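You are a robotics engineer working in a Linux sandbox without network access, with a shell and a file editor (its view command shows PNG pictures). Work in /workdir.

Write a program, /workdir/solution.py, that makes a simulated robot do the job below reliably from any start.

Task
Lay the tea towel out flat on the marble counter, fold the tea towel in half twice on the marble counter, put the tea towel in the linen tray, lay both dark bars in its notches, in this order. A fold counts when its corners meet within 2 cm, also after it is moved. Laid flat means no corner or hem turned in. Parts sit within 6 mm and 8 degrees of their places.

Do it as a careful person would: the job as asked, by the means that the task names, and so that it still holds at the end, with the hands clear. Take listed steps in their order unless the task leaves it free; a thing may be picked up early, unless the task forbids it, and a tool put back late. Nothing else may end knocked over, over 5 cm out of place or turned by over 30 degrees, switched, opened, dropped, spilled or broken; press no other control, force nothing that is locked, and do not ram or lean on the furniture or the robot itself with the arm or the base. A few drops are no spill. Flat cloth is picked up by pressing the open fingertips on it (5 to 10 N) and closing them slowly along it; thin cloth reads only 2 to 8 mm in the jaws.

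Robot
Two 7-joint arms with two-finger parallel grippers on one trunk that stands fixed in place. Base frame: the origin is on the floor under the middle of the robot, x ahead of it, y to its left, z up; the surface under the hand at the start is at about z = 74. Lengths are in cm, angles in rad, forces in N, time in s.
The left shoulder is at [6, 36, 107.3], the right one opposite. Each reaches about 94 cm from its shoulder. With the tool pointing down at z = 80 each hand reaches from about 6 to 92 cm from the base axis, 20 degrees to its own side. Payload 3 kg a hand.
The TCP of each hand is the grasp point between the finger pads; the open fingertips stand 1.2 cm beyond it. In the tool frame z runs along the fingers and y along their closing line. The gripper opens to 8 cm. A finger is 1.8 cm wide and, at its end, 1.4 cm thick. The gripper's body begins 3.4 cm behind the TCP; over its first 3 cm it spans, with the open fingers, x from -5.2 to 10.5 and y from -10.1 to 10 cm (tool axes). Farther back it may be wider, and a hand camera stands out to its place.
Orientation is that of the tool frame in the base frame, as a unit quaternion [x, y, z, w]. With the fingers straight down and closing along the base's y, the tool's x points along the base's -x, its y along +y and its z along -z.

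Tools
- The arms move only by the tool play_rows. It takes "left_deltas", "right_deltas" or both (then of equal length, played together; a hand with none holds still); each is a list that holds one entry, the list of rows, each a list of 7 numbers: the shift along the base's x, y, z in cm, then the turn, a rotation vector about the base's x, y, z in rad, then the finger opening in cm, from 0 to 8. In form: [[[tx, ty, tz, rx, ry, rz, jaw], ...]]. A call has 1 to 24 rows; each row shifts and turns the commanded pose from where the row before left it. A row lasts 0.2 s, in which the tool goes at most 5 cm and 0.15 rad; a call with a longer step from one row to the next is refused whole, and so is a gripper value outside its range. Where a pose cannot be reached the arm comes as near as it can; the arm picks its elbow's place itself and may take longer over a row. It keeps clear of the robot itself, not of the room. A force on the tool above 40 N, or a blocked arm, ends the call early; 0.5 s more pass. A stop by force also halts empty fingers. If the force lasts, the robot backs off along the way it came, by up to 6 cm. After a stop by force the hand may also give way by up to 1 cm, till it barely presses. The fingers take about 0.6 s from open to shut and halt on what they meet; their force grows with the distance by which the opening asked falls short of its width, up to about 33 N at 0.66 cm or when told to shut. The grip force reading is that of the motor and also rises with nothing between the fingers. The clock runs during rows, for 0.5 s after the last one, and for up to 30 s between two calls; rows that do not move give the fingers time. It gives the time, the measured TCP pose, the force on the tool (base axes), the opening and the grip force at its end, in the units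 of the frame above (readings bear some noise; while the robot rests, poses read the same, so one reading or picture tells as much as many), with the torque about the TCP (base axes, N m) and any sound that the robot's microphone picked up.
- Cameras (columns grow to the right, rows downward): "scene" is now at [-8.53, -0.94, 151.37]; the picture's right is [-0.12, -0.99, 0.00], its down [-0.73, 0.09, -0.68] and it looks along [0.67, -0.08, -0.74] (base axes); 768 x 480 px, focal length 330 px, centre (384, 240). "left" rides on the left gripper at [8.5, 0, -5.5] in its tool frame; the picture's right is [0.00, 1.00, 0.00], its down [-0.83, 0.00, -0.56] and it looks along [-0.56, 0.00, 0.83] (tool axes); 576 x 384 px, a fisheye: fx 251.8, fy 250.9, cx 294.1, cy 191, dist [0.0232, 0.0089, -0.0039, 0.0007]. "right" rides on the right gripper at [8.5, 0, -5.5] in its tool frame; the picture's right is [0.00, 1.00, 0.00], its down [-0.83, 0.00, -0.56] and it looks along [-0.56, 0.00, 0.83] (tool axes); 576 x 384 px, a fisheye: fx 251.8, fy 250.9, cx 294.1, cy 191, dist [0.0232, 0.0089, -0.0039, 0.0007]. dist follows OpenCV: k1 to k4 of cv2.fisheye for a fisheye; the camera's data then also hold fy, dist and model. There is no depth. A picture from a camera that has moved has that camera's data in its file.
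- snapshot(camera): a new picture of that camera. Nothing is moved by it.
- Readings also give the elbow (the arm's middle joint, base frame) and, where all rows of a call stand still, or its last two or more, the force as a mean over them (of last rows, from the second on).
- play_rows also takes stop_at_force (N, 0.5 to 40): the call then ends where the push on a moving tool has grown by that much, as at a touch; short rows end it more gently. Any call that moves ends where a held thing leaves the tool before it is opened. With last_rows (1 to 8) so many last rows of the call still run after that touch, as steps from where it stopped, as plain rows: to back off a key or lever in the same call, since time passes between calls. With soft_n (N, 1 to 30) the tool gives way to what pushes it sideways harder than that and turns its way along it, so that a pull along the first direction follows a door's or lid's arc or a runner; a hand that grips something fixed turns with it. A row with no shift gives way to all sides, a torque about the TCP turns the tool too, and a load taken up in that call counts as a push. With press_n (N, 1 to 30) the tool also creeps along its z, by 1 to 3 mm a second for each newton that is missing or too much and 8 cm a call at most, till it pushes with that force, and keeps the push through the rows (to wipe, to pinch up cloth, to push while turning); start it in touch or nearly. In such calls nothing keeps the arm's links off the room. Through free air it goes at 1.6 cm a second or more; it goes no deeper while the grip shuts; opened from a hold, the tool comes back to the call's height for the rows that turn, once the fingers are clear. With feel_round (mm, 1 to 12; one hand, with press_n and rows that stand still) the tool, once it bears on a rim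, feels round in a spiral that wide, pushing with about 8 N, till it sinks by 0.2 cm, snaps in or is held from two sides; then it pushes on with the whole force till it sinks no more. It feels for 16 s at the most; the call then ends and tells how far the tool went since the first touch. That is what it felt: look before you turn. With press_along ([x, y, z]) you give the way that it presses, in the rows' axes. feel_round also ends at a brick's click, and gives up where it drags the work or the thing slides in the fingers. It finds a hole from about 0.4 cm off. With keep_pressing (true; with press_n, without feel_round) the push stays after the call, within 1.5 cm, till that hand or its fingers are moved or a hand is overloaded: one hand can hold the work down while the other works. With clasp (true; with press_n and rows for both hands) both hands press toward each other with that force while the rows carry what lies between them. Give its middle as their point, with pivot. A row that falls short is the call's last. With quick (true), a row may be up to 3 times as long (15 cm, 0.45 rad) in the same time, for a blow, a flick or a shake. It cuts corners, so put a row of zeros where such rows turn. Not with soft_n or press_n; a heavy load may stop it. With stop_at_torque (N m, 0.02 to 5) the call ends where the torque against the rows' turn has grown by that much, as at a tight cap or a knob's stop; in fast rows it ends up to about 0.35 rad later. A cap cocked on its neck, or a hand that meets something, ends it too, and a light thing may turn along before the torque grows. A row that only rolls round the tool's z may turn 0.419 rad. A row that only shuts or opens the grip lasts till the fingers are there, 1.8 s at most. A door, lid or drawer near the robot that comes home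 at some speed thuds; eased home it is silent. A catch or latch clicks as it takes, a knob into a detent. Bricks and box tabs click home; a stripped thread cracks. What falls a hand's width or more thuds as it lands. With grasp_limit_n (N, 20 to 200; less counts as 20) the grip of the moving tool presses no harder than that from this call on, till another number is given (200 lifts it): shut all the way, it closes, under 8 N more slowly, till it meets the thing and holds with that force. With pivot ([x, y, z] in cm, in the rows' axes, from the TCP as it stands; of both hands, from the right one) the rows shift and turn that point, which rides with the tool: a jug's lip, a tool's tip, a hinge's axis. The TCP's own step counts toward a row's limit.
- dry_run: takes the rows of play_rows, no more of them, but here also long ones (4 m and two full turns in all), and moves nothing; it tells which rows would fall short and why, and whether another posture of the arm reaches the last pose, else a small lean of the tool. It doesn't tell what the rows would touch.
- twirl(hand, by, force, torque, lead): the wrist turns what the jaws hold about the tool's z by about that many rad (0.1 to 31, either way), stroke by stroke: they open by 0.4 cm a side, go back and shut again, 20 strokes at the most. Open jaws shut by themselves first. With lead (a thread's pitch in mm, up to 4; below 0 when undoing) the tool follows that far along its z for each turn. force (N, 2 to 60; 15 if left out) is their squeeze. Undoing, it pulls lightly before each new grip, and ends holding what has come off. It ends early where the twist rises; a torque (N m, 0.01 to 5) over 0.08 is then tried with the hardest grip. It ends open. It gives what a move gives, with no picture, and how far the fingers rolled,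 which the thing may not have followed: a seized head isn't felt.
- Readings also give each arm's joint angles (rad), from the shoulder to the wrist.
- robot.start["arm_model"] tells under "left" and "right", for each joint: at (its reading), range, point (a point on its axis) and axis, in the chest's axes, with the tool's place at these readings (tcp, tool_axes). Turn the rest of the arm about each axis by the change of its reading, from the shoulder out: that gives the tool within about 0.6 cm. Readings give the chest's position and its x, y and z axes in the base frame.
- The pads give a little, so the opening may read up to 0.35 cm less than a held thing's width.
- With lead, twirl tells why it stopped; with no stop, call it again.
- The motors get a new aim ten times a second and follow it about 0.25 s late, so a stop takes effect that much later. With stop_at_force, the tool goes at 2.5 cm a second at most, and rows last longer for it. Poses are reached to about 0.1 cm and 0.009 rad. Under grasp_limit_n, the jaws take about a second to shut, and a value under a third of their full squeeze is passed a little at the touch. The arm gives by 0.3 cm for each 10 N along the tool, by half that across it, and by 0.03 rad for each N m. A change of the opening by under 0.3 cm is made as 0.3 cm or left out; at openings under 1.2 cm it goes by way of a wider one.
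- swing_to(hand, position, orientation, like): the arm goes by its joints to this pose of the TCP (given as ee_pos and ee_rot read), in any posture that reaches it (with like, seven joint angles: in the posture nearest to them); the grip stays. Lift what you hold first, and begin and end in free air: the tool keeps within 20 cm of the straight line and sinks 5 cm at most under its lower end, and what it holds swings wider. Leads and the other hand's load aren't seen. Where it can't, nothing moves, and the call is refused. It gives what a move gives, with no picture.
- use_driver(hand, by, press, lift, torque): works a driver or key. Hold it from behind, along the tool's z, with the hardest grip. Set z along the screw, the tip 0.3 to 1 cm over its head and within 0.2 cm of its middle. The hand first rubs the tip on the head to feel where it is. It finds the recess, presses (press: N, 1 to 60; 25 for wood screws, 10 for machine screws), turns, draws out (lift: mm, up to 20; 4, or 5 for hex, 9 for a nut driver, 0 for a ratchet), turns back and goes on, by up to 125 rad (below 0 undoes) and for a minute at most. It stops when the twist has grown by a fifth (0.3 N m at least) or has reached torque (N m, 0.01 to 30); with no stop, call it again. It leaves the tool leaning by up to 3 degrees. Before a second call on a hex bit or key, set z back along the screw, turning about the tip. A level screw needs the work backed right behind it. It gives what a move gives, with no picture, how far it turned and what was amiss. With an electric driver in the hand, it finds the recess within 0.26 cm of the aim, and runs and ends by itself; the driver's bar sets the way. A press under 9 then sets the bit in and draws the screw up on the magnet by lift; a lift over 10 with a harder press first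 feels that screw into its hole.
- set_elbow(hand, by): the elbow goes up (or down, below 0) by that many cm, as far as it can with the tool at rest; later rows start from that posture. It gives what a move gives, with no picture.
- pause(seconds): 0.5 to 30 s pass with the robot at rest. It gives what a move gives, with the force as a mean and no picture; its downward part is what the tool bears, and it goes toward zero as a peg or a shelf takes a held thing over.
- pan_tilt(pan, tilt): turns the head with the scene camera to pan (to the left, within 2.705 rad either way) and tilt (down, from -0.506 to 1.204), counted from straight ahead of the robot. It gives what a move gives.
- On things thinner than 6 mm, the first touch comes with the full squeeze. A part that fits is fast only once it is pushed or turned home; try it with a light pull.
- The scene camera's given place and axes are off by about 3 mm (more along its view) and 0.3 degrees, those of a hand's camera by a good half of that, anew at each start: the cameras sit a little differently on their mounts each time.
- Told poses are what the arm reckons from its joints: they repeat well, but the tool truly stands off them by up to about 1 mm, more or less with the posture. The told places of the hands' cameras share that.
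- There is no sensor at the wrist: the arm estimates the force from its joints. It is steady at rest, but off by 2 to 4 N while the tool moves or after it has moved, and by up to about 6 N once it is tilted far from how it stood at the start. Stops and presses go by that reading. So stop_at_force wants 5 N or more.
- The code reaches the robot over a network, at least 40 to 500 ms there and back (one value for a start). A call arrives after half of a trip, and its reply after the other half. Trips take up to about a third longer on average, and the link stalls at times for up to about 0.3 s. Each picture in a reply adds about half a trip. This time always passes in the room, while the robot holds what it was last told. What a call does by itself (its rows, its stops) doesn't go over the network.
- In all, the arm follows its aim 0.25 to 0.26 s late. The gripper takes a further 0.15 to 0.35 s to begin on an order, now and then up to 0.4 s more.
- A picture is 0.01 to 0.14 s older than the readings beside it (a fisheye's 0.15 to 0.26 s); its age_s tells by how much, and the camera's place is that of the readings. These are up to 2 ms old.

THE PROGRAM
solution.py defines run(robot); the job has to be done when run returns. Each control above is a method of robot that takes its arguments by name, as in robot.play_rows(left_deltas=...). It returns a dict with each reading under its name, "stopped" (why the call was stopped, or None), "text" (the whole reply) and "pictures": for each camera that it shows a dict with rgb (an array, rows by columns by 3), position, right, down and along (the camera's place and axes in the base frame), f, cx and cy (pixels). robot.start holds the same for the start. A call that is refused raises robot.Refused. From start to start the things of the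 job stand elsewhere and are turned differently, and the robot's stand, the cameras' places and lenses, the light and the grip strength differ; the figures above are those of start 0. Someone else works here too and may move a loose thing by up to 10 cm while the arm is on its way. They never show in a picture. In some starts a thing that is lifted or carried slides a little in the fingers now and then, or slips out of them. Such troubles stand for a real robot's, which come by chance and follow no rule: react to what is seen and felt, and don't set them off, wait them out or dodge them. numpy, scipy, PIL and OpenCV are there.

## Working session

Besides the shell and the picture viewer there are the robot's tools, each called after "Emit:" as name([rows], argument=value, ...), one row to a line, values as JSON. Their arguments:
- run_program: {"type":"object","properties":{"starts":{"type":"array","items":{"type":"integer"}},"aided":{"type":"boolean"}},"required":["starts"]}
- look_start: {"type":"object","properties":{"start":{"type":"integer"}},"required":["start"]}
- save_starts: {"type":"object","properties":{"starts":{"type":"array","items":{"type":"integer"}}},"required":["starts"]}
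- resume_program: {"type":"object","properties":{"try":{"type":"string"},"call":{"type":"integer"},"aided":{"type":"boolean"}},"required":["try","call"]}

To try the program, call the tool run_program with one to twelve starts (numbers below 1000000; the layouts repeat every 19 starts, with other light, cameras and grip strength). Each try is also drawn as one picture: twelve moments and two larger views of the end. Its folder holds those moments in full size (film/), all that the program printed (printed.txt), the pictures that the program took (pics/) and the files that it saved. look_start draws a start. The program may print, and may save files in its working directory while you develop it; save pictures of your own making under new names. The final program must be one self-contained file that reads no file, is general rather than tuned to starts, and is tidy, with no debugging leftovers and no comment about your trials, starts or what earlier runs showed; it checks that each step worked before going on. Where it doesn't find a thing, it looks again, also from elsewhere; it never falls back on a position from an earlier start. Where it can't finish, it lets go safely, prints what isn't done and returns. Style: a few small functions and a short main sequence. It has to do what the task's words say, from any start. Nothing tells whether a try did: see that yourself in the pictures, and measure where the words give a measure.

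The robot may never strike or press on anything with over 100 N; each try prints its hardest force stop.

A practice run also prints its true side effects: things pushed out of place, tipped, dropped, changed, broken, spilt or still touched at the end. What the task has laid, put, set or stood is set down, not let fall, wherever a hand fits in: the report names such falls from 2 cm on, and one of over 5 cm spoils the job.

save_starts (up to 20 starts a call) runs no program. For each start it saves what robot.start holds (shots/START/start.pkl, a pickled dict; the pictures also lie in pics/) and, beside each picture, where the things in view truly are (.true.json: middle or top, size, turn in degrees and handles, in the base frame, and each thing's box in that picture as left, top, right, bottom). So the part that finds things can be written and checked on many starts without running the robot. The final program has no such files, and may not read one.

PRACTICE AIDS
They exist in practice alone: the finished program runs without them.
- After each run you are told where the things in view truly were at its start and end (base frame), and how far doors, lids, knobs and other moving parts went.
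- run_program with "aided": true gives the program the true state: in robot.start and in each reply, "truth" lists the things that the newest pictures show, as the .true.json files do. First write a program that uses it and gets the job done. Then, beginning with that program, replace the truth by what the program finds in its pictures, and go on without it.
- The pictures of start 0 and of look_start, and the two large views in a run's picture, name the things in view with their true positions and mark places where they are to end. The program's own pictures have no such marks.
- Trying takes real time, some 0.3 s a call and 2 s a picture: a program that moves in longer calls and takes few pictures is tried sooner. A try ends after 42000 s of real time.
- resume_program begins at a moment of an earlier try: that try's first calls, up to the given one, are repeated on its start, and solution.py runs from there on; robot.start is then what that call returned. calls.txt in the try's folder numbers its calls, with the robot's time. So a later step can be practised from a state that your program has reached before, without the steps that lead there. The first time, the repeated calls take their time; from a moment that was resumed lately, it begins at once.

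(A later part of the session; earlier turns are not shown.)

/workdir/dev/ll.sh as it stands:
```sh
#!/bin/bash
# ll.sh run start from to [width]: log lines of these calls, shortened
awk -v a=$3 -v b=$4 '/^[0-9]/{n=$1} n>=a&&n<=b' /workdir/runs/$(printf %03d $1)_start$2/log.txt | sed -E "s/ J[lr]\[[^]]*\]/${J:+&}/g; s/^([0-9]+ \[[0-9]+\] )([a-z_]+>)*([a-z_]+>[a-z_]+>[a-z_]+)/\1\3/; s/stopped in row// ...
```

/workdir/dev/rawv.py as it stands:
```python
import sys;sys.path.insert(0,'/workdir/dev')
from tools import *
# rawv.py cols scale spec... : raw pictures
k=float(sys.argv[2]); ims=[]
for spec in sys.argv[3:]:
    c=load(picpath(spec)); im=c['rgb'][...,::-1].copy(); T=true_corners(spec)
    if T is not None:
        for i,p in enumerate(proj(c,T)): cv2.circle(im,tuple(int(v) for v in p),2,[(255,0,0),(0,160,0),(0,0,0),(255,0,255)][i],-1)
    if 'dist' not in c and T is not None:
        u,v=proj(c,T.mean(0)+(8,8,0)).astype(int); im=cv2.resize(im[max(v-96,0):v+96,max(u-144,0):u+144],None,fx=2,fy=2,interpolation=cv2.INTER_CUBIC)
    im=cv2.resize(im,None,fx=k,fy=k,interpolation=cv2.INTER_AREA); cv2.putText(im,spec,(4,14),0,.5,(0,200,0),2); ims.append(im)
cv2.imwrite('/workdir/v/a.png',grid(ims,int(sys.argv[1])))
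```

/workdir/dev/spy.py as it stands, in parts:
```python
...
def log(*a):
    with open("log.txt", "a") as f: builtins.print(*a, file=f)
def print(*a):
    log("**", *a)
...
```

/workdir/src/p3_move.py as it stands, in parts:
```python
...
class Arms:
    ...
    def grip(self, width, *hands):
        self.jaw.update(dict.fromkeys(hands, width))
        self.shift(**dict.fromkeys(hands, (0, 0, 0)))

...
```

```bash
cd /workdir; cat > dev/tuckq.py <<'E'
import sys,re,glob,numpy as np
# per flat view: tips per corner with the pinch history of this corner
rows=[]
for d in sorted(glob.glob('runs/0[5-9]*_start*')):
    try: L=open(d+'/log.txt').read().split('\n')
    except: continue
    if not any('survey' in l for l in L[:12]): continue
    T=None; hist={k:[] for k in range(4)}; out=[]; nf=0
    for l in L:
        if l.startswith('      T'): T=np.array(eval(l.split()[1]))
        elif l[:1].isdigit():
            n,t,who=l.split()[:3]
            if 'fold_once' in who: break
            if re.search(r'pinch>grip(>shift)?$',who) and T is not None:
                for h,p,o in re.findall(r' ([LR])(\[[^]]*\]) F\S+ o([\d.]+)',l):
                    p=np.array(eval(p)); k=np.linalg.norm(T-p,axis=1).argmin()
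                    if float(o)>0.08: hist[k].append(('t' if 'tail' in who else 'c',round(float(np.linalg.norm((T[k]-p)[:2])),1),float(o)))
        elif l.startswith('   fit_sheet') and T is not None and 'tips' in l:
            w=l.split(); tips=eval(w[w.index('tips')+1]); Q=np.array(eval(w[w.index('quad')+1])); fl=float(w[w.index('flaw')+1])
            ks=[np.linalg.norm(T[:,:2]-q,axis=1).argmin() for q in Q]; nf+=1
            if nf==1: print(d[5:],n,'U',w[2],'flaw',fl,'tips',tips,'FR',hist[ks[2]],'z',round(T[ks[2],2]-74,1),'FL',hist[ks[3]])
E
python dev/tuckq.py | sed "s/'//g" | cut -c1-170
```

```text
050_start57 54 U 1.03 flaw 0.27 tips [-0.1, 0.0, -0.4, 0.1] FR [(t, 3.1, 0.57)] z 0.4 FL []
050_start58 54 U 5.23 flaw 0.41 tips [1.7, 0.0, -1.0, -0.4] FR [(t, 2.1, 0.19)] z 1.2 FL []
050_start59 54 U 0.75 flaw 0.2 tips [-0.2, 0.2, -0.0, 0.4] FR [(t, 1.8, 0.32)] z 0.1 FL []
050_start60 54 U 0.97 flaw 0.25 tips [0.0, 0.0, -0.1, 0.3] FR [(t, 3.0, 0.17)] z 0.3 FL []
050_start62 54 U 1.16 flaw 0.3 tips [-0.2, -0.2, -0.6, 0.1] FR [(t, 3.0, 0.59)] z 1.0 FL []
050_start63 60 U 1.27 flaw 0.2 tips [0.2, 0.0, -0.6, 0.4] FR [(t, 1.2, 0.41)] z 0.1 FL []
050_start65 103 U 0.78 flaw 0.2 tips [-0.5, -0.4, -0.1, -0.2] FR [(c, 2.5, 0.4), (t, 1.7, 0.24)] z 1.2 FL []
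050_start67 54 U 0.83 flaw 0.17 tips [-0.1, 0.0, 0.3, 0.2] FR [(t, 3.2, 0.48)] z 0.1 FL []
050_start68 54 U 0.68 flaw 0.18 tips [-0.1, -0.2, -0.1, 0.2] FR [(t, 0.6, 0.54)] z 0.1 FL []
050_start70 55 U 1.06 flaw 0.28 tips [0.2, -0.2, 0.2, 0.4] FR [(t, 2.8, 0.2)] z 0.1 FL []
050_start72 55 U 0.67 flaw 0.17 tips [-0.2, 0.1, 0.0, 0.2] FR [(t, 3.4, 0.53)] z 0.1 FL []
052_start64 54 U 0.79 flaw 0.16 tips [-0.2, -0.0, -0.1, 0.4] FR [(t, 3.8, 0.56)] z 0.1 FL []
052_start66 59 U 0.42 flaw 0.11 tips [-1.3, -1.1, -0.8, 0.2] FR [(t, 3.5, 0.53)] z 0.1 FL []
052_start69 54 U 0.76 flaw 0.2 tips [0.3, 0.2, -0.3, 0.3] FR [(t, 1.8, 0.56)] z 0.1 FL []
052_start71 59 U 0.85 flaw 0.17 tips [-0.0, 0.1, 0.2, 0.5] FR [(t, 2.5, 0.45)] z 0.1 FL []
052_start73 54 U 0.67 flaw 0.18 tips [-0.4, -0.1, -0.1, 0.2] FR [(t, 0.9, 0.82)] z 0.1 FL []
052_start74 54 U 0.91 flaw 0.24 tips [-0.4, 0.0, -0.2, 0.4] FR [(t, 2.3, 0.48)] z 0.9 FL []
052_start75 54 U 2.68 flaw 0.36 tips [-0.1, -0.2, 1.5, 0.0] FR [(t, 1.4, 0.49)] z 0.4 FL []
052_start76 54 U 0.67 flaw 0.17 tips [-0.2, -0.1, 0.1, 0.3] FR [(t, 3.8, 0.12)] z 0.1 FL []
052_start77 54 U 2.67 flaw 0.39 tips [1.0, -0.1, -0.3, 0.2] FR [(t, 2.9, 0.79)] z 0.9 FL []
052_start78 84 U 1.87 flaw 0.31 tips [0.0, 0.2, -0.0, -0.5] FR [(t, 0.7, 0.24)] z 0.1 FL [(c, 1.7, 0.2)]
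052_start79 58 U 0.70 flaw 0.18 tips [0.1, 0.1, -0.3, 0.1] FR [(t, 2.6, 0.31)] z 1.0 FL []
052_start80 84 U 4.06 flaw 0.43 tips [-0.4, 0.2, 1.2, -0.4] FR [(t, 2.4, 0.27)] z 0.2 FL [(c, 1.4, 0.69)]
053_start81 54 U 0.69 flaw 0.18 tips [-0.0, -0.0, -0.1, 0.2] FR [(t, 4.1, 0.11)] z 0.3 FL []
053_start82 58 U 0.89 flaw 0.23 tips [0.4, 0.0, -0.4, 0.3] FR [(t, 2.5, 0.89)] z 1.3 FL []
053_start84 54 U 0.74 flaw 0.19 tips [-0.0, 0.6, -0.1, 0.3] FR [(t, 4.0, 0.28)] z 0.1 FL []
053_start86 54 U 5.32 flaw 0.44 tips [0.4, -0.2, 0.1, 4.5] FR [(t, 3.6, 0.39)] z 0.1 FL []
053_start87 149 U 1.44 flaw 0.37 tips [-0.0, 0.0, 0.7, -0.6] FR [(t, 2.9, 0.26)] z 0.1 FL [(c, 1.7, 0.22), (c, 1.4, 0.45)]
053_start88 54 U 0.87 flaw 0.16 tips [0.2, 0.5, -0.1, 0.3] FR [(t, 3.6, 0.22)] z 0.2 FL []
053_start89 56 U 0.48 flaw 0.13 tips [-0.1, -0.3, -0.5, 0.1] FR [(t, 2.8, 0.23)] z 0.5 FL []
053_start90 118 U 2.13 flaw 0.4 tips [-0.2, 0.1, 0.7, -0.7] FR [(t, 2.4, 0.25)] z 0.1 FL [(c, 2.1, 0.25)]
053_start91 55 U 0.79 flaw 0.2 tips [-0.0, -0.0, -0.1, 0.2] FR [(t, 3.0, 0.66)] z 0.3 FL []
053_start92 54 U 0.96 flaw 0.22 tips [-0.2, -0.0, 0.3, 0.4] FR [(t, 2.7, 0.69)] z 0.1 FL []
053_start93 54 U 0.92 flaw 0.12 tips [-0.7, -0.1, 0.1, 0.4] FR [(t, 3.0, 0.49)] z 0.9 FL []
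054_start107 54 U 0.56 flaw 0.15 tips [-0.2, -0.0, 0.0, 0.2] FR [(t, 4.0, 0.36)] z 0.1 FL []
054_start108 57 U 2.41 flaw 0.2 tips [0.4, 0.7, -0.6, 0.0] FR [(t, 3.4, 0.54)] z 0.1 FL []
054_start109 59 U 1.11 flaw 0.26 tips [-0.2, 0.0, -0.0, 0.2] FR [(t, 1.4, 0.53)] z 0.3 FL []
054_start110 56 U 0.74 flaw 0.19 tips [-0.0, 0.1, 0.0, 0.1] FR [(t, 2.3, 0.42)] z 0.1 FL []
054_start111 54 U 0.60 flaw 0.16 tips [-0.4, 0.1, -0.1, 0.4] FR [(t, 0.5, 0.39)] z 0.1 FL []
054_start112 81 U 0.99 flaw 0.26 tips [0.5, -0.1, 0.1, -0.1] FR [(t, 3.8, 0.2), (t, 1.1, 0.4)] z 0.1 FL [(c, 2.2, 0.28)]
054_start113 54 U 1.70 flaw 0.44 tips [-0.5, -0.3, 0.2, 0.1] FR [(t, 3.2, 0.5)] z 0.1 FL []
054_start114 84 U 5.44 flaw 0.61 tips [-0.0, 2.4, 2.9, -0.7] FR [(t, 1.4, 0.22)] z 0.1 FL [(c, 1.4, 0.18)]
054_start115 58 U 0.63 flaw 0.14 tips [0.2, 0.0, 0.1, -0.2] FR [(t, 4.0, 0.53)] z 0.1 FL []
054_start116 217 U 2.88 flaw 0.49 tips [-0.2, 0.1, -0.1, 0.2] FR [(c, 1.2, 0.65), (c, 1.0, 0.57), (t, 2.7, 0.51)] z 0.3 FL [(t, 2.3, 0.73), (c, 6.5, 0.3), (t, 1.9, 0.32),
054_start117 55 U 2.65 flaw 0.33 tips [0.7, 0.6, -0.1, 0.4] FR [(t, 4.0, 0.7)] z 0.2 FL []
054_start119 54 U 0.87 flaw 0.17 tips [-0.1, -0.0, 0.0, 0.7] FR [(t, 1.8, 0.46)] z 0.1 FL []
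056_start120 58 U 0.79 flaw 0.19 tips [-0.1, 0.1, 0.1, 0.4] FR [(t, 1.3, 0.71)] z 0.1 FL []
056_start121 54 U 0.55 flaw 0.14 tips [-0.2, 0.1, -0.3, 0.1] FR [(t, 1.7, 0.57)] z 0.1 FL []
056_start122 54 U 5.15 flaw 0.5 tips [0.5, 1.2, 1.4, 0.0] FR [(t, 2.9, 0.7)] z 0.1 FL []
056_start123 89 U 1.44 flaw 0.34 tips [0.4, -0.2, -0.3, -0.4] FR [(t, 2.1, 0.54)] z 0.1 FL [(c, 1.6, 0.29)]
056_start124 54 U 0.65 flaw 0.17 tips [0.1, -0.1, 0.2, 0.3] FR [(t, 2.1, 0.26)] z 0.4 FL []
056_start125 54 U 0.87 flaw 0.23 tips [-0.0, 0.2, -0.3, 0.5] FR [(t, 3.4, 0.22)] z 1.0 FL []
056_start126 54 U 0.97 flaw 0.22 tips [-0.0, -0.0, 0.4, 0.4] FR [(t, 2.0, 0.82)] z 0.1 FL []
056_start127 56 U 0.69 flaw 0.18 tips [0.1, -0.2, 0.0, 0.3] FR [(t, 1.8, 0.59)] z 0.1 FL []
056_start128 59 U 0.71 flaw 0.18 tips [-0.2, 0.4, -0.1, 0.4] FR [(t, 2.6, 0.41)] z 0.3 FL []
056_start129 56 U 2.81 flaw 0.23 tips [0.7, 1.0, -0.5, 0.1] FR [(t, 3.5, 0.51)] z 0.1 FL []
056_start130 54 U 0.57 flaw 0.15 tips [-0.2, -0.0, -0.3, 0.5] FR [(t, 3.7, 0.2)] z 0.1 FL []
056_start134 54 U 1.45 flaw 0.38 tips [-0.1, 0.1, 0.3, 0.4] FR [(t, 0.0, 0.47)] z 0.1 FL []
057_start141 54 U 0.75 flaw 0.19 tips [-0.2, 0.3, -0.2, 0.3] FR [(t, 3.4, 0.44)] z 0.4 FL []
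057_start143 54 U 0.59 flaw 0.15 tips [-0.1, -0.2, 0.1, 0.2] FR [(t, 2.2, 0.53)] z 0.1 FL []
057_start144 54 U 1.34 flaw 0.35 tips [0.0, 0.0, 0.2, 0.3] FR [(t, 3.7, 0.22)] z 1.2 FL []
057_start145 88 U 1.31 flaw 0.34 tips [0.3, 0.2, 0.3, -0.7] FR [(t, 2.2, 0.73)] z 0.1 FL [(c, 1.5, 0.32)]
057_start146 56 U 0.65 flaw 0.17 tips [0.0, -0.2, -0.2, 0.1] FR [(t, 2.8, 0.48)] z 0.1 FL []
057_start147 59 U 0.62 flaw 0.16 tips [-0.4, 0.0, -0.0, 0.4] FR [(t, 2.6, 0.71)] z 0.1 FL []
057_start148 85 U 0.60 flaw 0.15 tips [-0.2, -0.1, -0.2, -0.5] FR [(t, 2.8, 0.23)] z 0.1 FL [(c, 1.7, 0.22)]
057_start149 84 U 1.12 flaw 0.29 tips [-0.3, -0.0, -0.1, -0.5] FR [(t, 2.5, 0.53)] z 0.1 FL [(c, 1.6, 0.24)]
057_start152 54 U 7.22 flaw 0.58 tips [0.6, 0.1, 0.0, 2.3] FR [(t, 2.1, 0.22)] z 0.1 FL []
057_start153 54 U 0.98 flaw 0.19 tips [0.0, 0.3, -0.0, 0.2] FR [(t, 2.5, 0.81)] z 0.1 FL []
058_start154 58 U 0.70 flaw 0.18 tips [-0.1, -0.2, -0.3, 0.4] FR [(t, 2.1, 0.28)] z 1.0 FL []
058_start155 54 U 0.56 flaw 0.15 tips [-0.1, 0.0, -0.1, 0.2] FR [(t, 2.2, 0.19)] z 0.1 FL []
058_start156 168 U 8.51 flaw 0.55 tips [-0.1, 0.5, 1.7, 0.0] FR [(t, 3.8, 0.84), (c, 2.9, 0.86), (t, 1.5, 0.2), (t, 0.6, 0.41), (t, 1.0, 0.3)] z 1.1 FL [(c, 2.0, 0.25), (
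058_start157 54 U 0.62 flaw 0.16 tips [-0.3, 0.1, 0.1, 0.5] FR [(t, 3.9, 0.34)] z 0.1 FL []
058_start158 88 U 4.44 flaw 0.4 tips [0.1, -0.1, 1.6, -0.9] FR [(t, 3.0, 0.63)] z 0.1 FL [(c, 1.2, 0.21)]
058_start159 59 U 5.39 flaw 0.47 tips [-0.4, 0.1, 1.8, 0.2] FR [(t, 1.5, 1.05)] z 0.1 FL []
058_start160 54 U 1.48 flaw 0.28 tips [0.3, 0.5, -0.1, 0.5] FR [(t, 3.1, 0.89)] z 0.1 FL []
058_start161 94 U 0.72 flaw 0.11 tips [0.6, -2.7, -1.9, -1.4] FR [(t, 1.6, 0.65)] z 0.1 FL [(c, 1.7, 0.2)]
058_start162 54 U 1.33 flaw 0.2 tips [0.0, 0.1, -0.1, 0.4] FR [(t, 4.2, 0.19)] z 0.1 FL []
058_start163 54 U 0.83 flaw 0.17 tips [0.1, 0.1, 0.2, 0.6] FR [(t, 2.7, 0.35)] z 0.1 FL []
058_start164 59 U 0.77 flaw 0.2 tips [-0.2, -0.1, 0.2, 0.0] FR [(t, 3.1, 0.21)] z 0.1 FL []
058_start165 56 U 0.81 flaw 0.16 tips [0.1, -0.1, -0.6, 0.4] FR [(t, 2.7, 0.67)] z 0.3 FL []
059_start166 59 U 0.56 flaw 0.15 tips [-0.4, -0.1, -0.3, 0.2] FR [(t, 3.7, 0.6)] z 0.4 FL []
059_start168 54 U 0.71 flaw 0.18 tips [-0.3, 0.1, -0.6, 0.3] FR [(t, 1.5, 0.39)] z 0.3 FL []
059_start169 89 U 0.85 flaw 0.16 tips [0.6, -0.1, 0.3, 0.1] FR [(t, 0.3, 0.2), (t, 2.1, 0.88)] z 0.1 FL []
059_start170 54 U 1.80 flaw 0.32 tips [0.2, -0.3, -0.7, 0.4] FR [(t, 2.4, 0.37)] z 0.7 FL []
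059_start171 54 U 2.27 flaw 0.41 tips [1.2, -0.1, -0.1, -0.0] FR [(t, 1.1, 0.48)] z 0.1 FL []
059_start172 54 U 0.63 flaw 0.16 tips [-0.2, -0.3, -0.2, 0.2] FR [(t, 3.8, 0.51)] z 0.1 FL []
059_start173 54 U 0.73 flaw 0.19 tips [0.1, 0.4, 0.1, 0.3] FR [(t, 2.8, 0.3)] z 0.1 FL []
059_start174 89 U 2.29 flaw 0.6 tips [0.0, -0.2, 0.5, -0.7] FR [] z 0.1 FL [(c, 1.6, 0.23)]
059_start175 54 U 0.79 flaw 0.2 tips [-0.1, 0.5, -0.1, -0.2] FR [(t, 2.4, 0.18)] z 0.1 FL []
059_start176 54 U 0.70 flaw 0.18 tips [0.0, -0.1, 0.2, 0.3] FR [(t, 4.2, 0.47)] z 0.1 FL []
059_start177 56 U 0.91 flaw 0.24 tips [0.0, -0.0, -0.1, 0.6] FR [(t, 3.1, 0.22)] z 1.3 FL []
061_start166 59 U 0.60 flaw 0.16 tips [-0.2, 0.1, 0.2, 0.3] FR [(t, 2.6, 0.53)] z 0.2 FL []
061_start168 54 U 0.61 flaw 0.16 tips [-0.2, 0.1, -0.3, 0.4] FR [(t, 3.4, 0.63)] z 0.1 FL []
061_start172 54 U 0.69 flaw 0.18 tips [-0.3, -0.1, -0.4, 0.2] FR [(t, 2.6, 0.55)] z 0.5 FL []
061_start173 54 U 3.72 flaw 0.48 tips [-0.1, -0.4, 1.3, 0.4] FR [(t, 1.5, 0.65)] z 0.3 FL []
061_start177 60 U 0.67 flaw 0.18 tips [-0.2, -0.1, 0.0, 0.5] FR [(t, 2.0, 0.74)] z 0.1 FL []
061_start178 59 U 0.65 flaw 0.17 tips [-0.1, -0.1, -0.2, 0.3] FR [(t, 3.7, 0.42)] z 0.2 FL []
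061_start179 150 U 1.18 flaw 0.31 tips [-0.3, 0.3, -0.3, -0.5] FR [(c, 1.8, 0.25), (t, 2.6, 0.53)] z 0.1 FL [(c, 2.1, 0.25)]
062_start180 103 U 1.10 flaw 0.19 tips [-0.2, -0.1, -0.3, 0.3] FR [(t, 4.5, 0.31)] z 0.1 FL [(c, 2.7, 0.25)]
062_start181 54 U 0.70 flaw 0.18 tips [-0.2, 0.1, -0.0, 0.2] FR [(t, 1.7, 0.18)] z 0.1 FL []
062_start182 54 U 5.53 flaw 0.49 tips [0.3, -0.2, 0.0, 2.2] FR [(t, 2.7, 0.17)] z 0.1 FL []
062_start183 128 U 0.69 flaw 0.18 tips [-0.3, -0.3, -1.1, 0.1] FR [(c, 1.9, 0.24), (t, 3.1, 0.27), (t, 0.9, 0.49)] z 1.3 FL []
062_start184 55 U 5.31 flaw 0.45 tips [0.9, 0.9, -0.6, 1.5] FR [(t, 3.3, 0.87)] z 0.1 FL []
062_start185 59 U 0.69 flaw 0.18 tips [-0.1, 0.1, 0.1, 0.5] FR [(t, 1.1, 0.48)] z 0.1 FL []
062_start186 56 U 0.98 flaw 0.2 tips [-0.2, 0.0, -0.1, 0.3] FR [(t, 3.2, 0.1)] z 0.1 FL []
062_start187 54 U 0.76 flaw 0.2 tips [-0.2, -0.0, -0.0, 0.5] FR [(t, 2.3, 0.54)] z 0.1 FL []
062_start188 59 U 1.11 flaw 0.18 tips [-0.2, -0.0, -0.1, 0.4] FR [(t, 2.5, 0.41)] z 0.1 FL []
062_start189 54 U 0.66 flaw 0.14 tips [-0.2, 0.1, -0.4, 0.4] FR [(t, 2.5, 0.45)] z 0.6 FL []
062_start190 54 U 0.75 flaw 0.19 tips [0.1, 0.5, -0.3, 0.1] FR [(t, 0.9, 0.26)] z 0.1 FL []
062_start191 54 U 2.09 flaw 0.17 tips [-0.2, 0.1, -0.2, 1.2] FR [(t, 2.4, 0.67)] z 0.3 FL []
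063_start192 54 U 0.81 flaw 0.21 tips [0.0, 0.4, -0.3, 0.4] FR [(t, 0.7, 0.47)] z 0.5 FL []
063_start193 54 U 0.55 flaw 0.14 tips [-0.1, 0.1, -0.4, 0.2] FR [(t, 1.6, 0.32)] z 1.0 FL []
063_start194 54 U 0.78 flaw 0.17 tips [-0.2, 0.5, 0.2, 0.2] FR [(t, 4.0, 0.68)] z 0.1 FL []
063_start195 54 U 1.81 flaw 0.47 tips [-0.3, 0.4, -0.0, 0.3] FR [(t, 0.6, 0.38)] z 0.1 FL []
063_start196 60 U 0.66 flaw 0.17 tips [-0.2, -0.1, -0.4, 0.4] FR [(t, 2.4, 0.23)] z 0.5 FL []
063_start197 59 U 0.69 flaw 0.18 tips [-0.0, -0.1, -0.1, 0.4] FR [(t, 2.3, 0.19)] z 0.1 FL []
063_start198 54 U 0.95 flaw 0.17 tips [-0.1, 0.0, 0.4, 0.2] FR [(t, 3.2, 0.43)] z 0.1 FL []
063_start199 68 U 2.38 flaw 0.12 tips [-1.1, -0.1, -0.1, 0.7] FR [(t, 3.3, 0.23)] z 0.4 FL []
063_start200 54 U 2.19 flaw 0.33 tips [0.6, -0.2, -0.6, 0.0] FR [(t, 3.0, 0.16)] z 1.3 FL []
063_start201 54 U 0.79 flaw 0.21 tips [0.1, -0.0, -0.3, 0.6] FR [(t, 2.0, 0.42)] z 0.5 FL []
063_start202 59 U 0.74 flaw 0.19 tips [0.1, 0.1, -0.6, 0.2] FR [(t, 2.6, 0.2)] z 0.3 FL []
063_start203 56 U 0.85 flaw 0.18 tips [-0.3, -0.1, -0.7, 0.4] FR [(t, 2.2, 0.36)] z 0.1 FL []
064_start204 59 U 0.64 flaw 0.17 tips [-0.9, -0.2, 0.0, 0.5] FR [(t, 3.3, 0.38)] z 0.4 FL []
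064_start205 56 U 0.90 flaw 0.21 tips [-0.2, 0.2, 0.1, 0.3] FR [(t, 4.3, 0.3)] z 0.1 FL []
064_start206 54 U 1.74 flaw 0.3 tips [0.4, 0.5, -0.1, 0.3] FR [(t, 3.8, 0.37)] z 0.1 FL []
064_start207 59 U 3.39 flaw 0.37 tips [0.1, 1.1, -0.2, 0.3] FR [(t, 2.9, 0.22)] z 1.2 FL []
064_start209 58 U 2.54 flaw 0.36 tips [0.9, -0.1, -0.3, 0.3] FR [(t, 2.5, 0.6)] z 1.0 FL []
064_start210 54 U 0.63 flaw 0.16 tips [-0.1, -0.2, 0.1, 0.1] FR [(t, 2.7, 0.49)] z 0.1 FL []
064_start211 54 U 0.98 flaw 0.25 tips [-0.2, -0.2, -0.3, 0.2] FR [(t, 0.6, 0.32)] z 0.6 FL []
064_start212 54 U 0.66 flaw 0.16 tips [-0.2, 0.2, -0.3, 0.3] FR [(t, 2.9, 0.78)] z 0.7 FL []
064_start213 54 U 1.02 flaw 0.17 tips [-0.1, 0.1, 0.1, 0.3] FR [(t, 2.6, 0.32)] z 0.3 FL []
064_start214 54 U 0.66 flaw 0.17 tips [0.0, 0.0, -0.6, 0.6] FR [(t, 1.9, 0.25)] z 0.6 FL []
064_start215 92 U 0.75 flaw 0.19 tips [0.1, -0.2, 0.1, -0.7] FR [(t, 4.0, 0.24)] z 0.1 FL [(c, 1.3, 0.18)]
065_start216 59 U 1.78 flaw 0.17 tips [0.0, 0.1, 0.0, 0.7] FR [(t, 2.6, 0.24)] z 0.1 FL []
065_start217 54 U 0.84 flaw 0.22 tips [-0.2, -0.3, 0.1, 0.3] FR [(t, 0.1, 0.61)] z 0.1 FL []
065_start219 54 U 0.74 flaw 0.19 tips [-0.1, -0.2, 0.1, 0.3] FR [(t, 0.8, 0.76)] z 0.1 FL []
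065_start220 54 U 0.88 flaw 0.16 tips [-0.2, 0.3, -0.4, 0.0] FR [(t, 2.7, 0.23)] z 0.1 FL []
065_start221 59 U 1.58 flaw 0.19 tips [0.1, 0.3, -0.6, 0.5] FR [(t, 1.9, 0.16)] z 0.4 FL []
065_start222 56 U 1.22 flaw 0.17 tips [0.2, 0.2, 0.4, 0.4] FR [(t, 4.3, 0.62)] z 0.1 FL []
065_start224 55 U 0.76 flaw 0.2 tips [-0.2, -0.0, -0.7, 0.3] FR [(t, 3.4, 0.74)] z 0.2 FL []
065_start225 84 U 1.98 flaw 0.45 tips [-0.4, -0.1, -0.1, -1.1] FR [(t, 1.7, 0.56)] z 0.3 FL [(c, 1.7, 0.49)]
065_start226 129 U 0.61 flaw 0.16 tips [-0.3, -0.2, -0.3, -0.4] FR [(t, 2.8, 0.43), (t, 0.6, 0.22)] z 0.1 FL [(c, 1.7, 0.22)]
065_start227 54 U 0.94 flaw 0.21 tips [-0.2, 0.8, 0.1, 0.3] FR [(t, 2.6, 0.3)] z 0.2 FL []
065_start228 123 U 0.62 flaw 0.16 tips [-0.1, -0.1, -0.2, -0.2] FR [(t, 1.6, 0.48), (t, 4.2, 0.48), (t, 1.7, 0.71)] z 1.0 FL [(c, 1.6, 0.1)]
066_start229 54 U 0.77 flaw 0.2 tips [-0.2, 0.2, 0.1, 0.3] FR [(t, 1.7, 0.74)] z 0.1 FL []
066_start230 54 U 1.60 flaw 0.23 tips [0.1, -0.1, -0.2, 0.6] FR [(t, 3.9, 0.59)] z 0.6 FL []
066_start231 54 U 0.91 flaw 0.24 tips [0.4, 0.0, -0.6, 0.2] FR [(t, 5.7, 0.23)] z 0.8 FL []
066_start233 54 U 0.58 flaw 0.15 tips [-0.3, -0.1, 0.1, 0.3] FR [(t, 4.1, 0.39)] z 0.1 FL []
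066_start234 222 U 1.28 flaw 0.33 tips [0.0, 0.3, -0.1, 0.0] FR [(t, 3.3, 0.26), (t, 9.2, 0.64), (c, 4.3, 0.77), (t, 2.0, 0.61)] z 0.1 FL [(t, 2.1, 0.29), (c, 1.7, 0.22)]
066_start235 94 U 1.31 flaw 0.34 tips [0.2, 0.1, -0.9, -0.6] FR [(t, 4.1, 0.48)] z 1.5 FL [(c, 1.6, 0.28)]
066_start236 54 U 0.64 flaw 0.17 tips [-0.0, -0.1, 0.1, 0.2] FR [(t, 2.3, 0.19)] z 0.1 FL []
066_start238 54 U 0.95 flaw 0.25 tips [0.0, 0.2, 0.3, 0.2] FR [(t, 1.5, 0.36)] z 0.1 FL []
066_start239 54 U 0.80 flaw 0.21 tips [0.1, 0.2, -0.4, 0.4] FR [(t, 1.7, 0.84)] z 1.3 FL []
066_start240 59 U 0.75 flaw 0.2 tips [0.1, -0.4, 0.3, 0.2] FR [(t, 2.7, 0.34)] z 0.3 FL []
066_start241 63 U 1.08 flaw 0.21 tips [0.9, 0.1, -0.2, -0.2] FR [(t, 2.6, 0.22)] z 1.0 FL []
067_start242 59 U 7.25 flaw 0.59 tips [0.9, -0.2, -0.1, 2.2] FR [(t, 3.9, 0.13)] z 0.1 FL []
067_start243 56 U 0.55 flaw 0.14 tips [-0.0, -0.0, -0.4, 0.4] FR [(t, 0.4, 0.46)] z 0.1 FL []
067_start244 54 U 0.63 flaw 0.14 tips [-0.2, -0.1, -0.7, 0.5] FR [(t, 0.9, 0.21)] z 0.1 FL []
067_start245 59 U 0.67 flaw 0.18 tips [-0.3, 0.0, -0.2, 0.4] FR [(t, 2.5, 0.32)] z 0.3 FL []
067_start246 54 U 0.61 flaw 0.16 tips [-0.1, -0.1, -0.3, 0.4] FR [(t, 2.3, 0.46)] z 0.6 FL []
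067_start247 54 U 0.64 flaw 0.17 tips [-0.1, -0.0, 0.2, 0.3] FR [(t, 3.9, 0.16)] z 0.1 FL []
067_start248 58 U 2.53 flaw 0.34 tips [1.2, 0.2, -0.1, -0.1] FR [(t, 3.2, 0.31)] z 0.4 FL []
067_start249 123 U 2.64 flaw 0.47 tips [0.9, -0.2, 2.2, -0.1] FR [(t, 2.3, 0.25)] z 0.1 FL [(t, 2.4, 0.56)]
067_start250 54 U 0.53 flaw 0.14 tips [-0.1, 0.0, 0.0, 0.2] FR [(t, 3.8, 0.51)] z 0.1 FL []
067_start251 54 U 0.52 flaw 0.13 tips [-0.1, -0.1, 0.0, 0.2] FR [(t, 3.8, 0.36)] z 0.1 FL []
067_start252 54 U 0.80 flaw 0.14 tips [0.0, -0.0, 0.1, 0.3] FR [(t, 2.4, 0.83)] z 0.1 FL []
067_start253 119 U 0.71 flaw 0.18 tips [-0.0, -0.2, 0.0, -0.8] FR [(t, 1.1, 0.25), (t, 1.1, 0.28)] z 1.4 FL [(c, 2.3, 0.25)]
068_start254 59 U 1.10 flaw 0.29 tips [-0.2, -0.1, -0.4, -0.0] FR [(t, 1.7, 0.28)] z 0.5 FL []
068_start255 54 U 0.71 flaw 0.18 tips [-0.3, -0.0, -0.1, 0.2] FR [(t, 4.1, 0.34)] z 0.1 FL []
068_start256 59 U 1.40 flaw 0.26 tips [-2.1, -0.6, -0.6, 0.1] FR [(t, 4.2, 0.44)] z 0.1 FL []
068_start257 54 U 0.83 flaw 0.22 tips [-0.1, -0.1, -0.1, 0.3] FR [(t, 0.7, 0.33)] z 0.1 FL []
068_start258 54 U 0.63 flaw 0.16 tips [-0.2, -0.0, -0.1, 0.4] FR [(t, 4.0, 0.2)] z 0.1 FL []
068_start259 59 U 0.54 flaw 0.14 tips [0.0, -0.2, -0.2, -0.0] FR [(t, 2.6, 0.32)] z 0.3 FL []
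068_start260 56 U 0.93 flaw 0.24 tips [0.3, -0.1, 0.2, 0.4] FR [(t, 3.6, 0.29)] z 0.1 FL []
068_start261 59 U 0.88 flaw 0.23 tips [0.0, -0.1, 0.0, 0.4] FR [(t, 3.2, 0.18)] z 0.1 FL []
068_start262 156 U 1.99 flaw 0.52 tips [1.0, 1.3, -1.1, -0.7] FR [(c, 1.6, 0.44), (t, 3.3, 0.47), (t, 1.0, 0.52)] z 0.8 FL [(c, 1.4, 0.44)]
068_start263 54 U 0.66 flaw 0.17 tips [-0.4, 0.0, -0.1, 0.4] FR [(t, 2.2, 0.27)] z 0.1 FL []
068_start264 241 U 0.78 flaw 0.2 tips [-0.3, -0.4, -0.1, 0.6] FR [(c, 1.6, 0.42), (c, 3.9, 0.48), (t, 9.1, 0.26), (t, 1.9, 0.86)] z 0.3 FL [(c, 1.9, 0.4), (c, 0.9, 0.24)]
068_start265 58 U 0.59 flaw 0.15 tips [-0.2, -0.0, -0.2, 0.4] FR [(t, 2.7, 0.52)] z 0.4 FL []
075_start266 54 U 1.69 flaw 0.44 tips [-0.0, -0.2, 0.7, 0.3] FR [(t, 3.8, 0.3)] z 0.1 FL []
075_start267 54 U 0.72 flaw 0.19 tips [0.0, 0.6, -0.2, 0.0] FR [(t, 3.6, 0.29)] z 0.1 FL []
075_start268 54 U 0.76 flaw 0.16 tips [0.1, 0.1, -0.1, 0.3] FR [(t, 2.2, 0.19)] z 0.1 FL []
075_start269 183 U 2.01 flaw 0.27 tips [0.1, -0.1, 0.3, -0.2] FR [(t, 0.5, 0.2), (t, 0.6, 0.44), (t, 1.3, 0.36)] z 0.1 FL [(c, 1.4, 0.64), (c, 1.2, 0.68)]
075_start270 84 U 2.22 flaw 0.53 tips [0.7, -0.2, 0.8, -0.5] FR [(t, 1.8, 0.54)] z 0.1 FL [(c, 1.6, 0.65)]
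075_start271 54 U 0.65 flaw 0.17 tips [-0.2, 0.5, -0.2, 0.1] FR [(t, 3.8, 0.5)] z 0.3 FL []
075_start272 56 U 0.68 flaw 0.17 tips [0.0, 0.0, -0.3, 0.5] FR [(t, 2.7, 0.52)] z 0.3 FL []
075_start273 59 U 0.89 flaw 0.23 tips [0.1, -0.2, -0.5, 0.3] FR [(t, 3.1, 0.46)] z 0.6 FL []
075_start274 144 U 2.32 flaw 0.55 tips [0.4, -0.8, 1.7, -1.0] FR [(t, 2.9, 0.31), (t, 2.4, 0.25)] z 0.1 FL [(c, 1.9, 0.25), (c, 0.8, 0.22)]
075_start275 63 U 0.48 flaw 0.12 tips [-0.6, -0.2, -0.1, 0.1] FR [(t, 1.8, 0.68)] z 0.1 FL []
075_start276 54 U 1.08 flaw 0.25 tips [0.1, 0.2, 0.2, 0.2] FR [(t, 2.5, 0.23)] z 1.2 FL []
075_start277 54 U 0.61 flaw 0.16 tips [-0.1, -0.1, -0.1, 0.3] FR [(t, 4.0, 0.38)] z 0.1 FL []
076_start278 89 U 0.70 flaw 0.18 tips [0.1, -0.3, -0.4, -1.0] FR [(t, 3.5, 0.21)] z 0.3 FL [(c, 1.1, 0.21)]
076_start279 136 U 1.15 flaw 0.29 tips [0.4, 0.4, 0.0, 0.1] FR [(c, 1.7, 0.18), (t, 4.9, 0.26)] z 0.2 FL [(t, 4.1, 0.52)]
076_start280 89 U 0.45 flaw 0.12 tips [-0.1, -0.0, -0.5, -0.6] FR [(t, 3.4, 0.2)] z 0.3 FL [(c, 1.8, 0.27)]
076_start281 172 U 0.75 flaw 0.2 tips [-0.1, 0.3, -0.0, 0.2] FR [(t, 8.4, 0.21), (t, 6.1, 0.44), (t, 4.1, 0.32)] z 0.1 FL [(c, 1.4, 0.23)]
076_start282 77 U 2.44 flaw 0.49 tips [0.1, 0.5, -0.0, -0.1] FR [(t, 4.4, 0.32), (t, 3.3, 0.32)] z 0.1 FL [(c, 2.0, 0.27)]
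076_start283 120 U 0.63 flaw 0.16 tips [-0.3, 0.0, -0.2, -0.6] FR [(t, 3.8, 0.43), (t, 4.0, 0.53)] z 0.1 FL [(c, 1.3, 0.49)]
076_start288 84 U 0.54 flaw 0.14 tips [-0.0, 0.0, -0.3, -0.5] FR [(t, 0.3, 0.31)] z 1.7 FL [(c, 1.5, 0.22)]
076_start289 84 U 1.99 flaw 0.46 tips [-0.2, -0.1, 0.2, -0.5] FR [(t, 4.1, 0.29)] z 0.1 FL [(c, 1.8, 0.23)]
076_start290 89 U 0.80 flaw 0.18 tips [0.3, 0.0, 0.2, -0.8] FR [(t, 2.3, 0.46)] z 1.4 FL [(c, 1.9, 0.25)]
076_start291 94 U 0.78 flaw 0.2 tips [0.1, 0.1, -0.0, -0.3] FR [(t, 6.6, 0.83)] z 0.3 FL [(c, 1.4, 0.46)]
076_start293 115 U 1.60 flaw 0.42 tips [-0.3, 0.2, -0.8, -0.6] FR [(t, 5.2, 0.32), (t, 4.5, 0.68)] z 0.3 FL [(c, 1.7, 0.42)]
081_start304 54 U 1.03 flaw 0.27 tips [0.1, 0.2, 0.3, 0.2] FR [(t, 2.3, 0.24)] z 0.1 FL []
081_start306 54 U 0.72 flaw 0.19 tips [0.0, -0.2, -0.6, 0.2] FR [(t, 0.7, 0.29)] z 0.1 FL []
081_start307 55 U 1.51 flaw 0.38 tips [0.1, 0.2, -0.6, 0.4] FR [(t, 1.9, 0.62)] z 1.1 FL []
081_start309 92 U 1.23 flaw 0.32 tips [-0.2, -0.0, 0.0, -0.4] FR [(t, 1.4, 0.27)] z 1.1 FL [(c, 1.6, 0.43)]
081_start310 54 U 4.77 flaw 0.39 tips [0.2, -0.0, -0.1, 0.3] FR [(t, 0.5, 0.62)] z 0.3 FL []
081_start312 54 U 0.56 flaw 0.15 tips [-0.2, -0.3, 0.0, 0.4] FR [(t, 3.0, 0.46)] z 0.1 FL []
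081_start314 54 U 3.32 flaw 0.47 tips [-0.2, 0.1, -0.0, 2.8] FR [(t, 3.4, 0.55)] z 0.6 FL []
081_start315 54 U 0.70 flaw 0.18 tips [-0.2, 0.2, -0.5, 0.0] FR [(t, 3.6, 0.21)] z 0.4 FL []
081_start317 56 U 0.66 flaw 0.17 tips [-0.1, -0.1, -0.0, 0.4] FR [(t, 1.6, 0.53)] z 0.1 FL []
081_start319 60 U 0.75 flaw 0.19 tips [-0.2, -0.1, -0.4, 0.4] FR [(t, 1.2, 0.2)] z 0.1 FL []
081_start320 54 U 0.79 flaw 0.21 tips [-0.2, -0.1, 0.1, 0.5] FR [(t, 0.9, 0.73)] z 0.1 FL []
081_start322 54 U 0.67 flaw 0.17 tips [-0.0, 0.2, -0.3, -0.0] FR [(t, 0.8, 0.48)] z 0.1 FL []
082_start323 54 U 1.32 flaw 0.34 tips [-0.3, 0.6, -0.1, 0.0] FR [(t, 3.8, 0.18)] z 0.1 FL []
082_start324 54 U 1.69 flaw 0.38 tips [0.8, 1.0, -0.5, 0.2] FR [(t, 1.5, 0.26)] z 0.1 FL []
082_start325 84 U 1.61 flaw 0.42 tips [0.1, -0.5, 0.4, -0.3] FR [(t, 0.9, 0.24)] z 0.7 FL [(c, 2.0, 0.44)]
082_start326 54 U 0.81 flaw 0.21 tips [0.2, 0.0, -0.1, 0.2] FR [(t, 3.9, 0.66)] z 0.3 FL []
082_start328 54 U 0.63 flaw 0.16 tips [-0.3, -0.2, -0.1, -0.0] FR [(t, 2.5, 0.78)] z 0.1 FL []
082_start330 94 U 1.06 flaw 0.28 tips [0.6, -0.2, -0.3, -0.5] FR [(t, 3.6, 0.48)] z 0.1 FL [(c, 1.7, 0.22)]
082_start332 59 U 0.58 flaw 0.1 tips [-1.9, -1.2, -0.9, 0.5] FR [(t, 4.0, 0.2)] z 0.1 FL []
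082_start334 54 U 0.83 flaw 0.17 tips [0.2, -0.1, -0.1, 0.3] FR [(t, 2.1, 0.18)] z 0.1 FL []
082_start336 56 U 0.76 flaw 0.2 tips [0.2, -0.1, 0.1, -0.1] FR [(t, 3.1, 0.26)] z 0.1 FL []
082_start338 140 U 1.28 flaw 0.33 tips [1.0, -0.2, 0.0, -0.9] FR [(t, 1.9, 0.3), (t, 5.4, 0.36)] z 0.1 FL [(c, 1.4, 0.68)]
082_start339 54 U 0.85 flaw 0.22 tips [-0.2, -0.0, -0.0, 0.5] FR [(t, 0.9, 0.42)] z 0.1 FL []
082_start341 54 U 0.67 flaw 0.17 tips [-0.1, 0.1, -0.6, 0.0] FR [(t, 2.6, 0.26)] z 0.3 FL []
```

```bash
cd /workdir; grep -h -E "^   flat|peek strip" runs/082_start{330,338,334,336,324}/log.txt | cut -c1-140; grep -n "fold_once>look" runs/082_start{330,338}/log.txt | cut -c1-80; grep "see_corners>" runs/082_start{330,338}/log.txt | grep look | cut -c1-100
```

```text
   flat [[70.8,-13.6,74.1],[36.1,-13.9,74.9],[38.7,29.7,74.1],[72.2,31.2,74.7]] (1, 1)
   peek strip [[34.8,-14.5,74.6],[34.5,-14.7,75.2],[36.3,29.0,74.3],[34.7,30.9,74.1]] [51.0,27.9,77.5] [34.9,-14.8]
   flat [[88.8,0.3,74.1],[53.6,-1.3,74.8],[52.7,42.5,74.7],[87.2,45.6,75.0]] (1, 1)
   peek strip [[55.1,-2.1,74.1],[54.7,-2.2,75.0],[55.2,42.3,75.0],[54.8,43.5,74.5]] [71.0,41.1,77.7] [54.9,-2.2]
   flat [[75.7,-13.8,74.1],[40.9,-13.9,74.1],[42.4,30.1,74.1],[77.5,31.0,74.1]] (1, 0)
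   peek strip [[44.8,-14.8,74.1],[44.9,-15.0,74.3],[44.4,30.1,74.2],[44.6,30.8,74.1]] [60.7,28.0,77.6] [43.85,-15.0]
   flat [[86.5,-6.1,74.1],[52.0,-5.4,74.1],[54.4,38.7,75.3],[89.0,38.6,74.5]] (1, 0)
   peek strip [[55.2,-5.1,74.1],[55.1,-5.1,74.3],[55.0,39.8,75.5],[54.9,40.2,74.1]] [71.0,37.5,77.6] [54.7,-5.1]
   flat [[70.9,-2.5,74.1],[36.3,-4.1,74.2],[36.8,40.5,74.6],[71.2,41.5,74.9]] (1, 0)
   peek strip [[39.7,-4.0,74.1],[40.0,-4.0,74.4],[39.8,41.4,74.8],[40.0,41.6,74.1]] [56.0,38.4,77.6] [39.3,-4.45]
runs/082_start330/log.txt:182:104 [0] fold_once>fold_once>look left
runs/082_start330/log.txt:184:105 [0] fold_once>fold_once>look right
runs/082_start338/log.txt:311:188 [0] fold_once>fold_once>look left
runs/082_start338/log.txt:313:189 [0] fold_once>fold_once>look right
runs/082_start330/log.txt:116 [0] fold_again>see_corners>see_corners>see_cloth>look right
runs/082_start330/log.txt:121 [0] fold_again>see_corners>see_corners>see_cloth>look right
runs/082_start330/log.txt:126 [0] fold_again>see_corners>see_corners>see_cloth>look right
runs/082_start330/log.txt:131 [0] fold_again>see_corners>see_corners>see_cloth>look right
runs/082_start338/log.txt:200 [0] fold_again>see_corners>see_corners>see_cloth>look right
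runs/082_start338/log.txt:205 [0] fold_again>see_corners>see_corners>see_cloth>look right
runs/082_start338/log.txt:210 [0] fold_again>see_corners>see_corners>see_cloth>look right
runs/082_start338/log.txt:215 [0] fold_again>see_corners>see_corners>see_cloth>look right
```

```bash
cd /workdir; python dev/rawv.py 2 1.1 82.330.104 82.338.188 82.330.116 82.330.131
```

```text
(no output)
```

View /workdir/v/a.png

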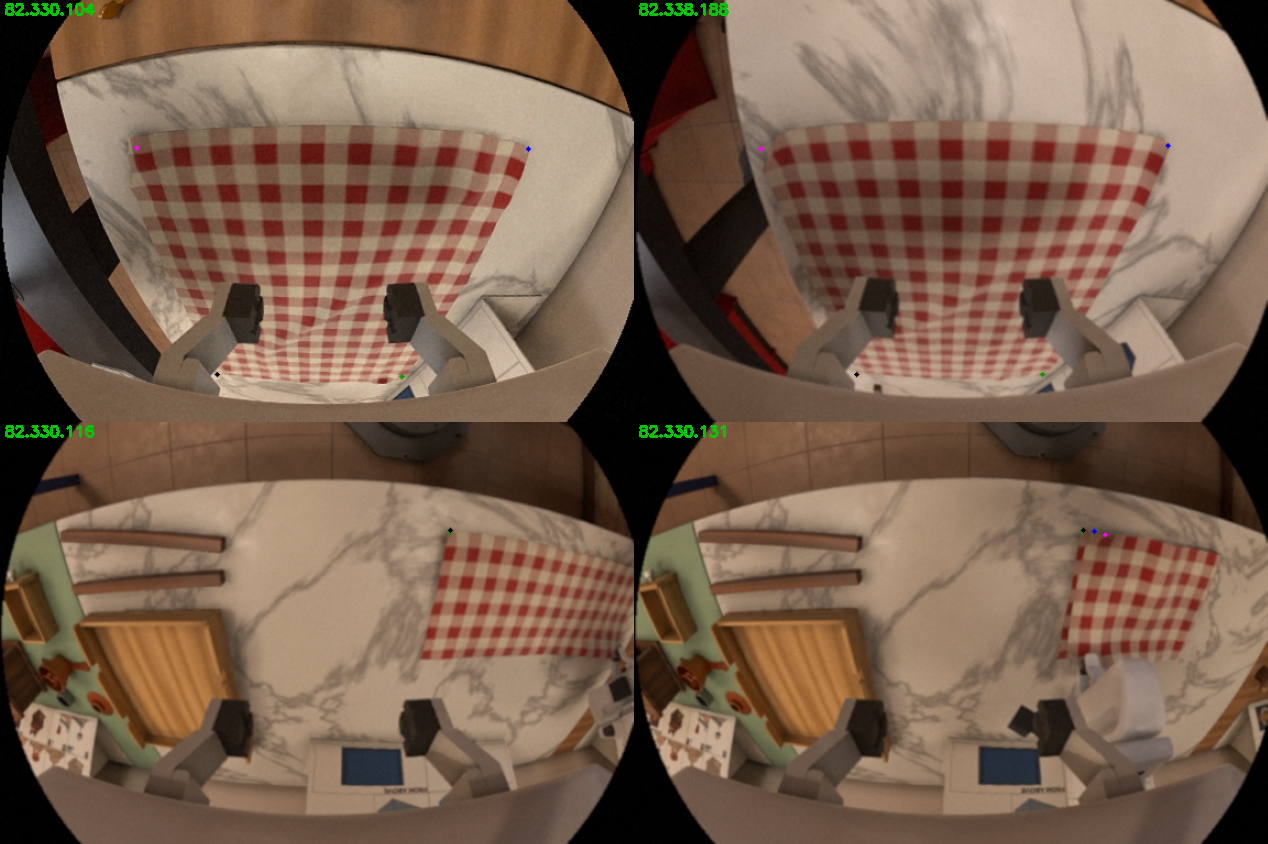

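```bash
cd /workdir; dev/ll.sh 82 338 24 52 200; python dev/rawv.py 2 1.0 82.338.25 82.338.40 82.332.59 82.332.163
```

```text
24 [0] view>see_cloth>look right
      T [[63.5,49.9,100.4],[55.8,38.9,74.5],[65.8,16.5,74.2],[62.9,44.4,74.2]] 0.26 101.3
25 [58] pinch_tail>pinch_tip>move R[69.3,16.2,93.9] F[2,1,0] o1.47
      T [[63.5,50.0,100.4],[55.8,38.9,74.5],[65.8,16.5,74.2],[62.8,44.4,74.2]] 0.26 101.3
26 [60] pinch>touch_down>move R[69.2,17.1,80.6] F[1,1,-1] o5.37
      T [[63.5,49.9,100.4],[55.8,38.9,74.5],[65.8,16.5,74.2],[62.8,44.4,74.2]] 0.26 101.3
27 [63] pinch>touch_down>feel R[69.3,16.9,76.3] F[2,0,-1] o5.37
      T [[63.5,49.9,100.4],[55.8,38.9,74.5],[65.8,16.4,74.2],[62.8,44.4,74.2]] 0.26 101.3
28 [66] pinch_tip>pinch>press R[69.5,19.2,75.7] F[-2,-4,8] o1.38
      T [[63.5,49.9,100.4],[55.8,38.9,74.5],[66.1,17.8,74.4],[62.9,44.7,74.2]] 0.26 101.3
29 [68] pinch>grip>shift R[69.4,19.2,75.6] F[-1,-1,5] o0.0
      T [[63.5,49.9,100.4],[55.8,38.9,74.5],[66.2,18.6,74.9],[62.9,44.8,74.2]] 0.26 101.3
30 [69] pinch>touch_down>move R[69.3,17.6,80.3] F[0,1,-1] o5.45
      T [[63.5,49.9,100.4],[55.8,38.9,74.5],[66.8,17.2,74.4],[62.9,44.8,74.2]] 0.26 101.3
31 [72] pinch>touch_down>feel R[69.2,17.7,76.2] F[2,1,-1] o5.45
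32 [75] pinch_tip>pinch>press R[69.4,19.9,75.8] F[-1,-5,8] o1.39
      T [[63.5,49.9,100.4],[55.8,38.9,74.5],[67.0,18.3,74.9],[62.8,44.9,74.2]] 0.26 101.3
33 [77] pinch>grip>shift R[69.4,20.0,75.6] F[3,0,5] o0.0
      T [[63.5,49.9,100.4],[55.8,38.9,74.5],[67.0,19.6,75.0],[62.8,44.9,74.2]] 0.26 101.3
34 [78] pinch>touch_down>move R[69.3,19.2,80.3] F[1,0,0] o5.38
      T [[63.5,49.9,100.4],[55.8,38.9,74.5],[67.6,17.6,74.7],[62.8,44.9,74.2]] 0.26 101.3
35 [82] pinch>touch_down>feel R[69.3,19.2,76.3] F[1,0,2] o5.38
36 [85] pinch_tip>pinch>press R[69.5,21.5,75.8] F[0,-1,6] o1.34
      T [[63.5,49.9,100.4],[55.8,38.9,74.5],[67.7,20.2,75.0],[62.8,44.9,74.2]] 0.25 101.3
37 [87] pinch>grip>shift R[69.4,21.5,75.7] F[1,0,3] o0.0
      T [[63.5,49.9,100.4],[55.8,38.9,74.5],[67.7,20.8,74.7],[62.8,44.9,74.2]] 0.25 101.3
38 [90] pinch_tail>view>move R[61.5,6.8,102.0] F[1,1,-1] o1.5
      T [[63.5,49.9,100.4],[55.8,38.9,74.5],[67.6,18.3,74.7],[62.8,44.9,74.2]] 0.26 101.3
39 [0] view>see_cloth>look right
40 [93] pinch_tail>pinch_tip>move R[70.7,18.0,93.9] F[1,0,-1] o1.5
41 [95] pinch>touch_down>move R[70.6,18.7,80.7] F[1,0,0] o5.4
42 [98] pinch>touch_down>feel R[70.6,18.6,76.4] F[0,-1,5] o5.4
43 [101] pinch_tip>pinch>press R[70.7,20.7,75.9] F[-1,-2,6] o1.39
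      T [[63.5,49.9,100.4],[55.8,38.9,74.5],[67.6,19.3,74.4],[62.8,44.9,74.2]] 0.26 101.3
44 [102] pinch>grip>shift R[70.7,20.6,75.7] F[1,1,0] o0.0
      T [[63.5,49.9,100.4],[55.8,38.9,74.5],[67.6,19.9,74.4],[62.8,44.9,74.2]] 0.25 101.3
45 [104] pinch>touch_down>move R[70.6,19.3,80.4] F[1,0,-1] o5.45
      T [[63.5,49.9,100.4],[55.8,38.9,74.5],[67.6,18.1,74.6],[62.8,44.9,74.2]] 0.26 101.3
46 [107] pinch>touch_down>feel R[70.7,19.3,76.6] F[-1,-3,6] o5.46
47 [109] pinch_tip>pinch>press R[70.6,19.7,76.4] F[1,0,2] o4.0 STOP  7 (right hand): the force on the tool passed its limit 
48 [111] pinch>grip>shift R[70.7,19.7,76.4] F[1,1,-1] o0.0
49 [112] pinch>touch_down>move R[70.7,21.0,80.6] F[2,0,-1] o5.45
50 [115] pinch>touch_down>feel R[70.6,20.9,76.8] F[1,1,-1] o5.45 STOP  9 (right hand): the force on the tool changed by as muc
51 [117] pinch_tip>pinch>press R[70.8,21.4,76.6] F[2,0,1] o3.71 STOP  7 (right hand): the force on the tool passed its limit 
      T [[63.5,49.9,100.4],[55.8,38.9,74.5],[67.7,18.7,74.6],[62.8,44.9,74.2]] 0.26 101.3
52 [120] pinch>grip>shift R[70.8,21.4,76.5] F[1,0,-1] o0.0
      T [[63.5,49.9,100.4],[55.8,38.9,74.5],[67.6,18.2,74.6],[62.8,44.9,74.2]] 0.26 101.3Traceback (most recent call last):
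  File "/workdir/dev/rawv.py", line 6, in <module>
    c=load(picpath(spec)); im=c['rgb'][...,::-1].copy(); T=true_corners(spec)
           ~~~~~~~^^^^^^
  File "/workdir/dev/tools.py", line 38, in picpath
    return ps[len(ps)-len(looks)+looks.index(c)]
                                 ~~~~~~~~~~~^^^
ValueError: 25 is not in list
```

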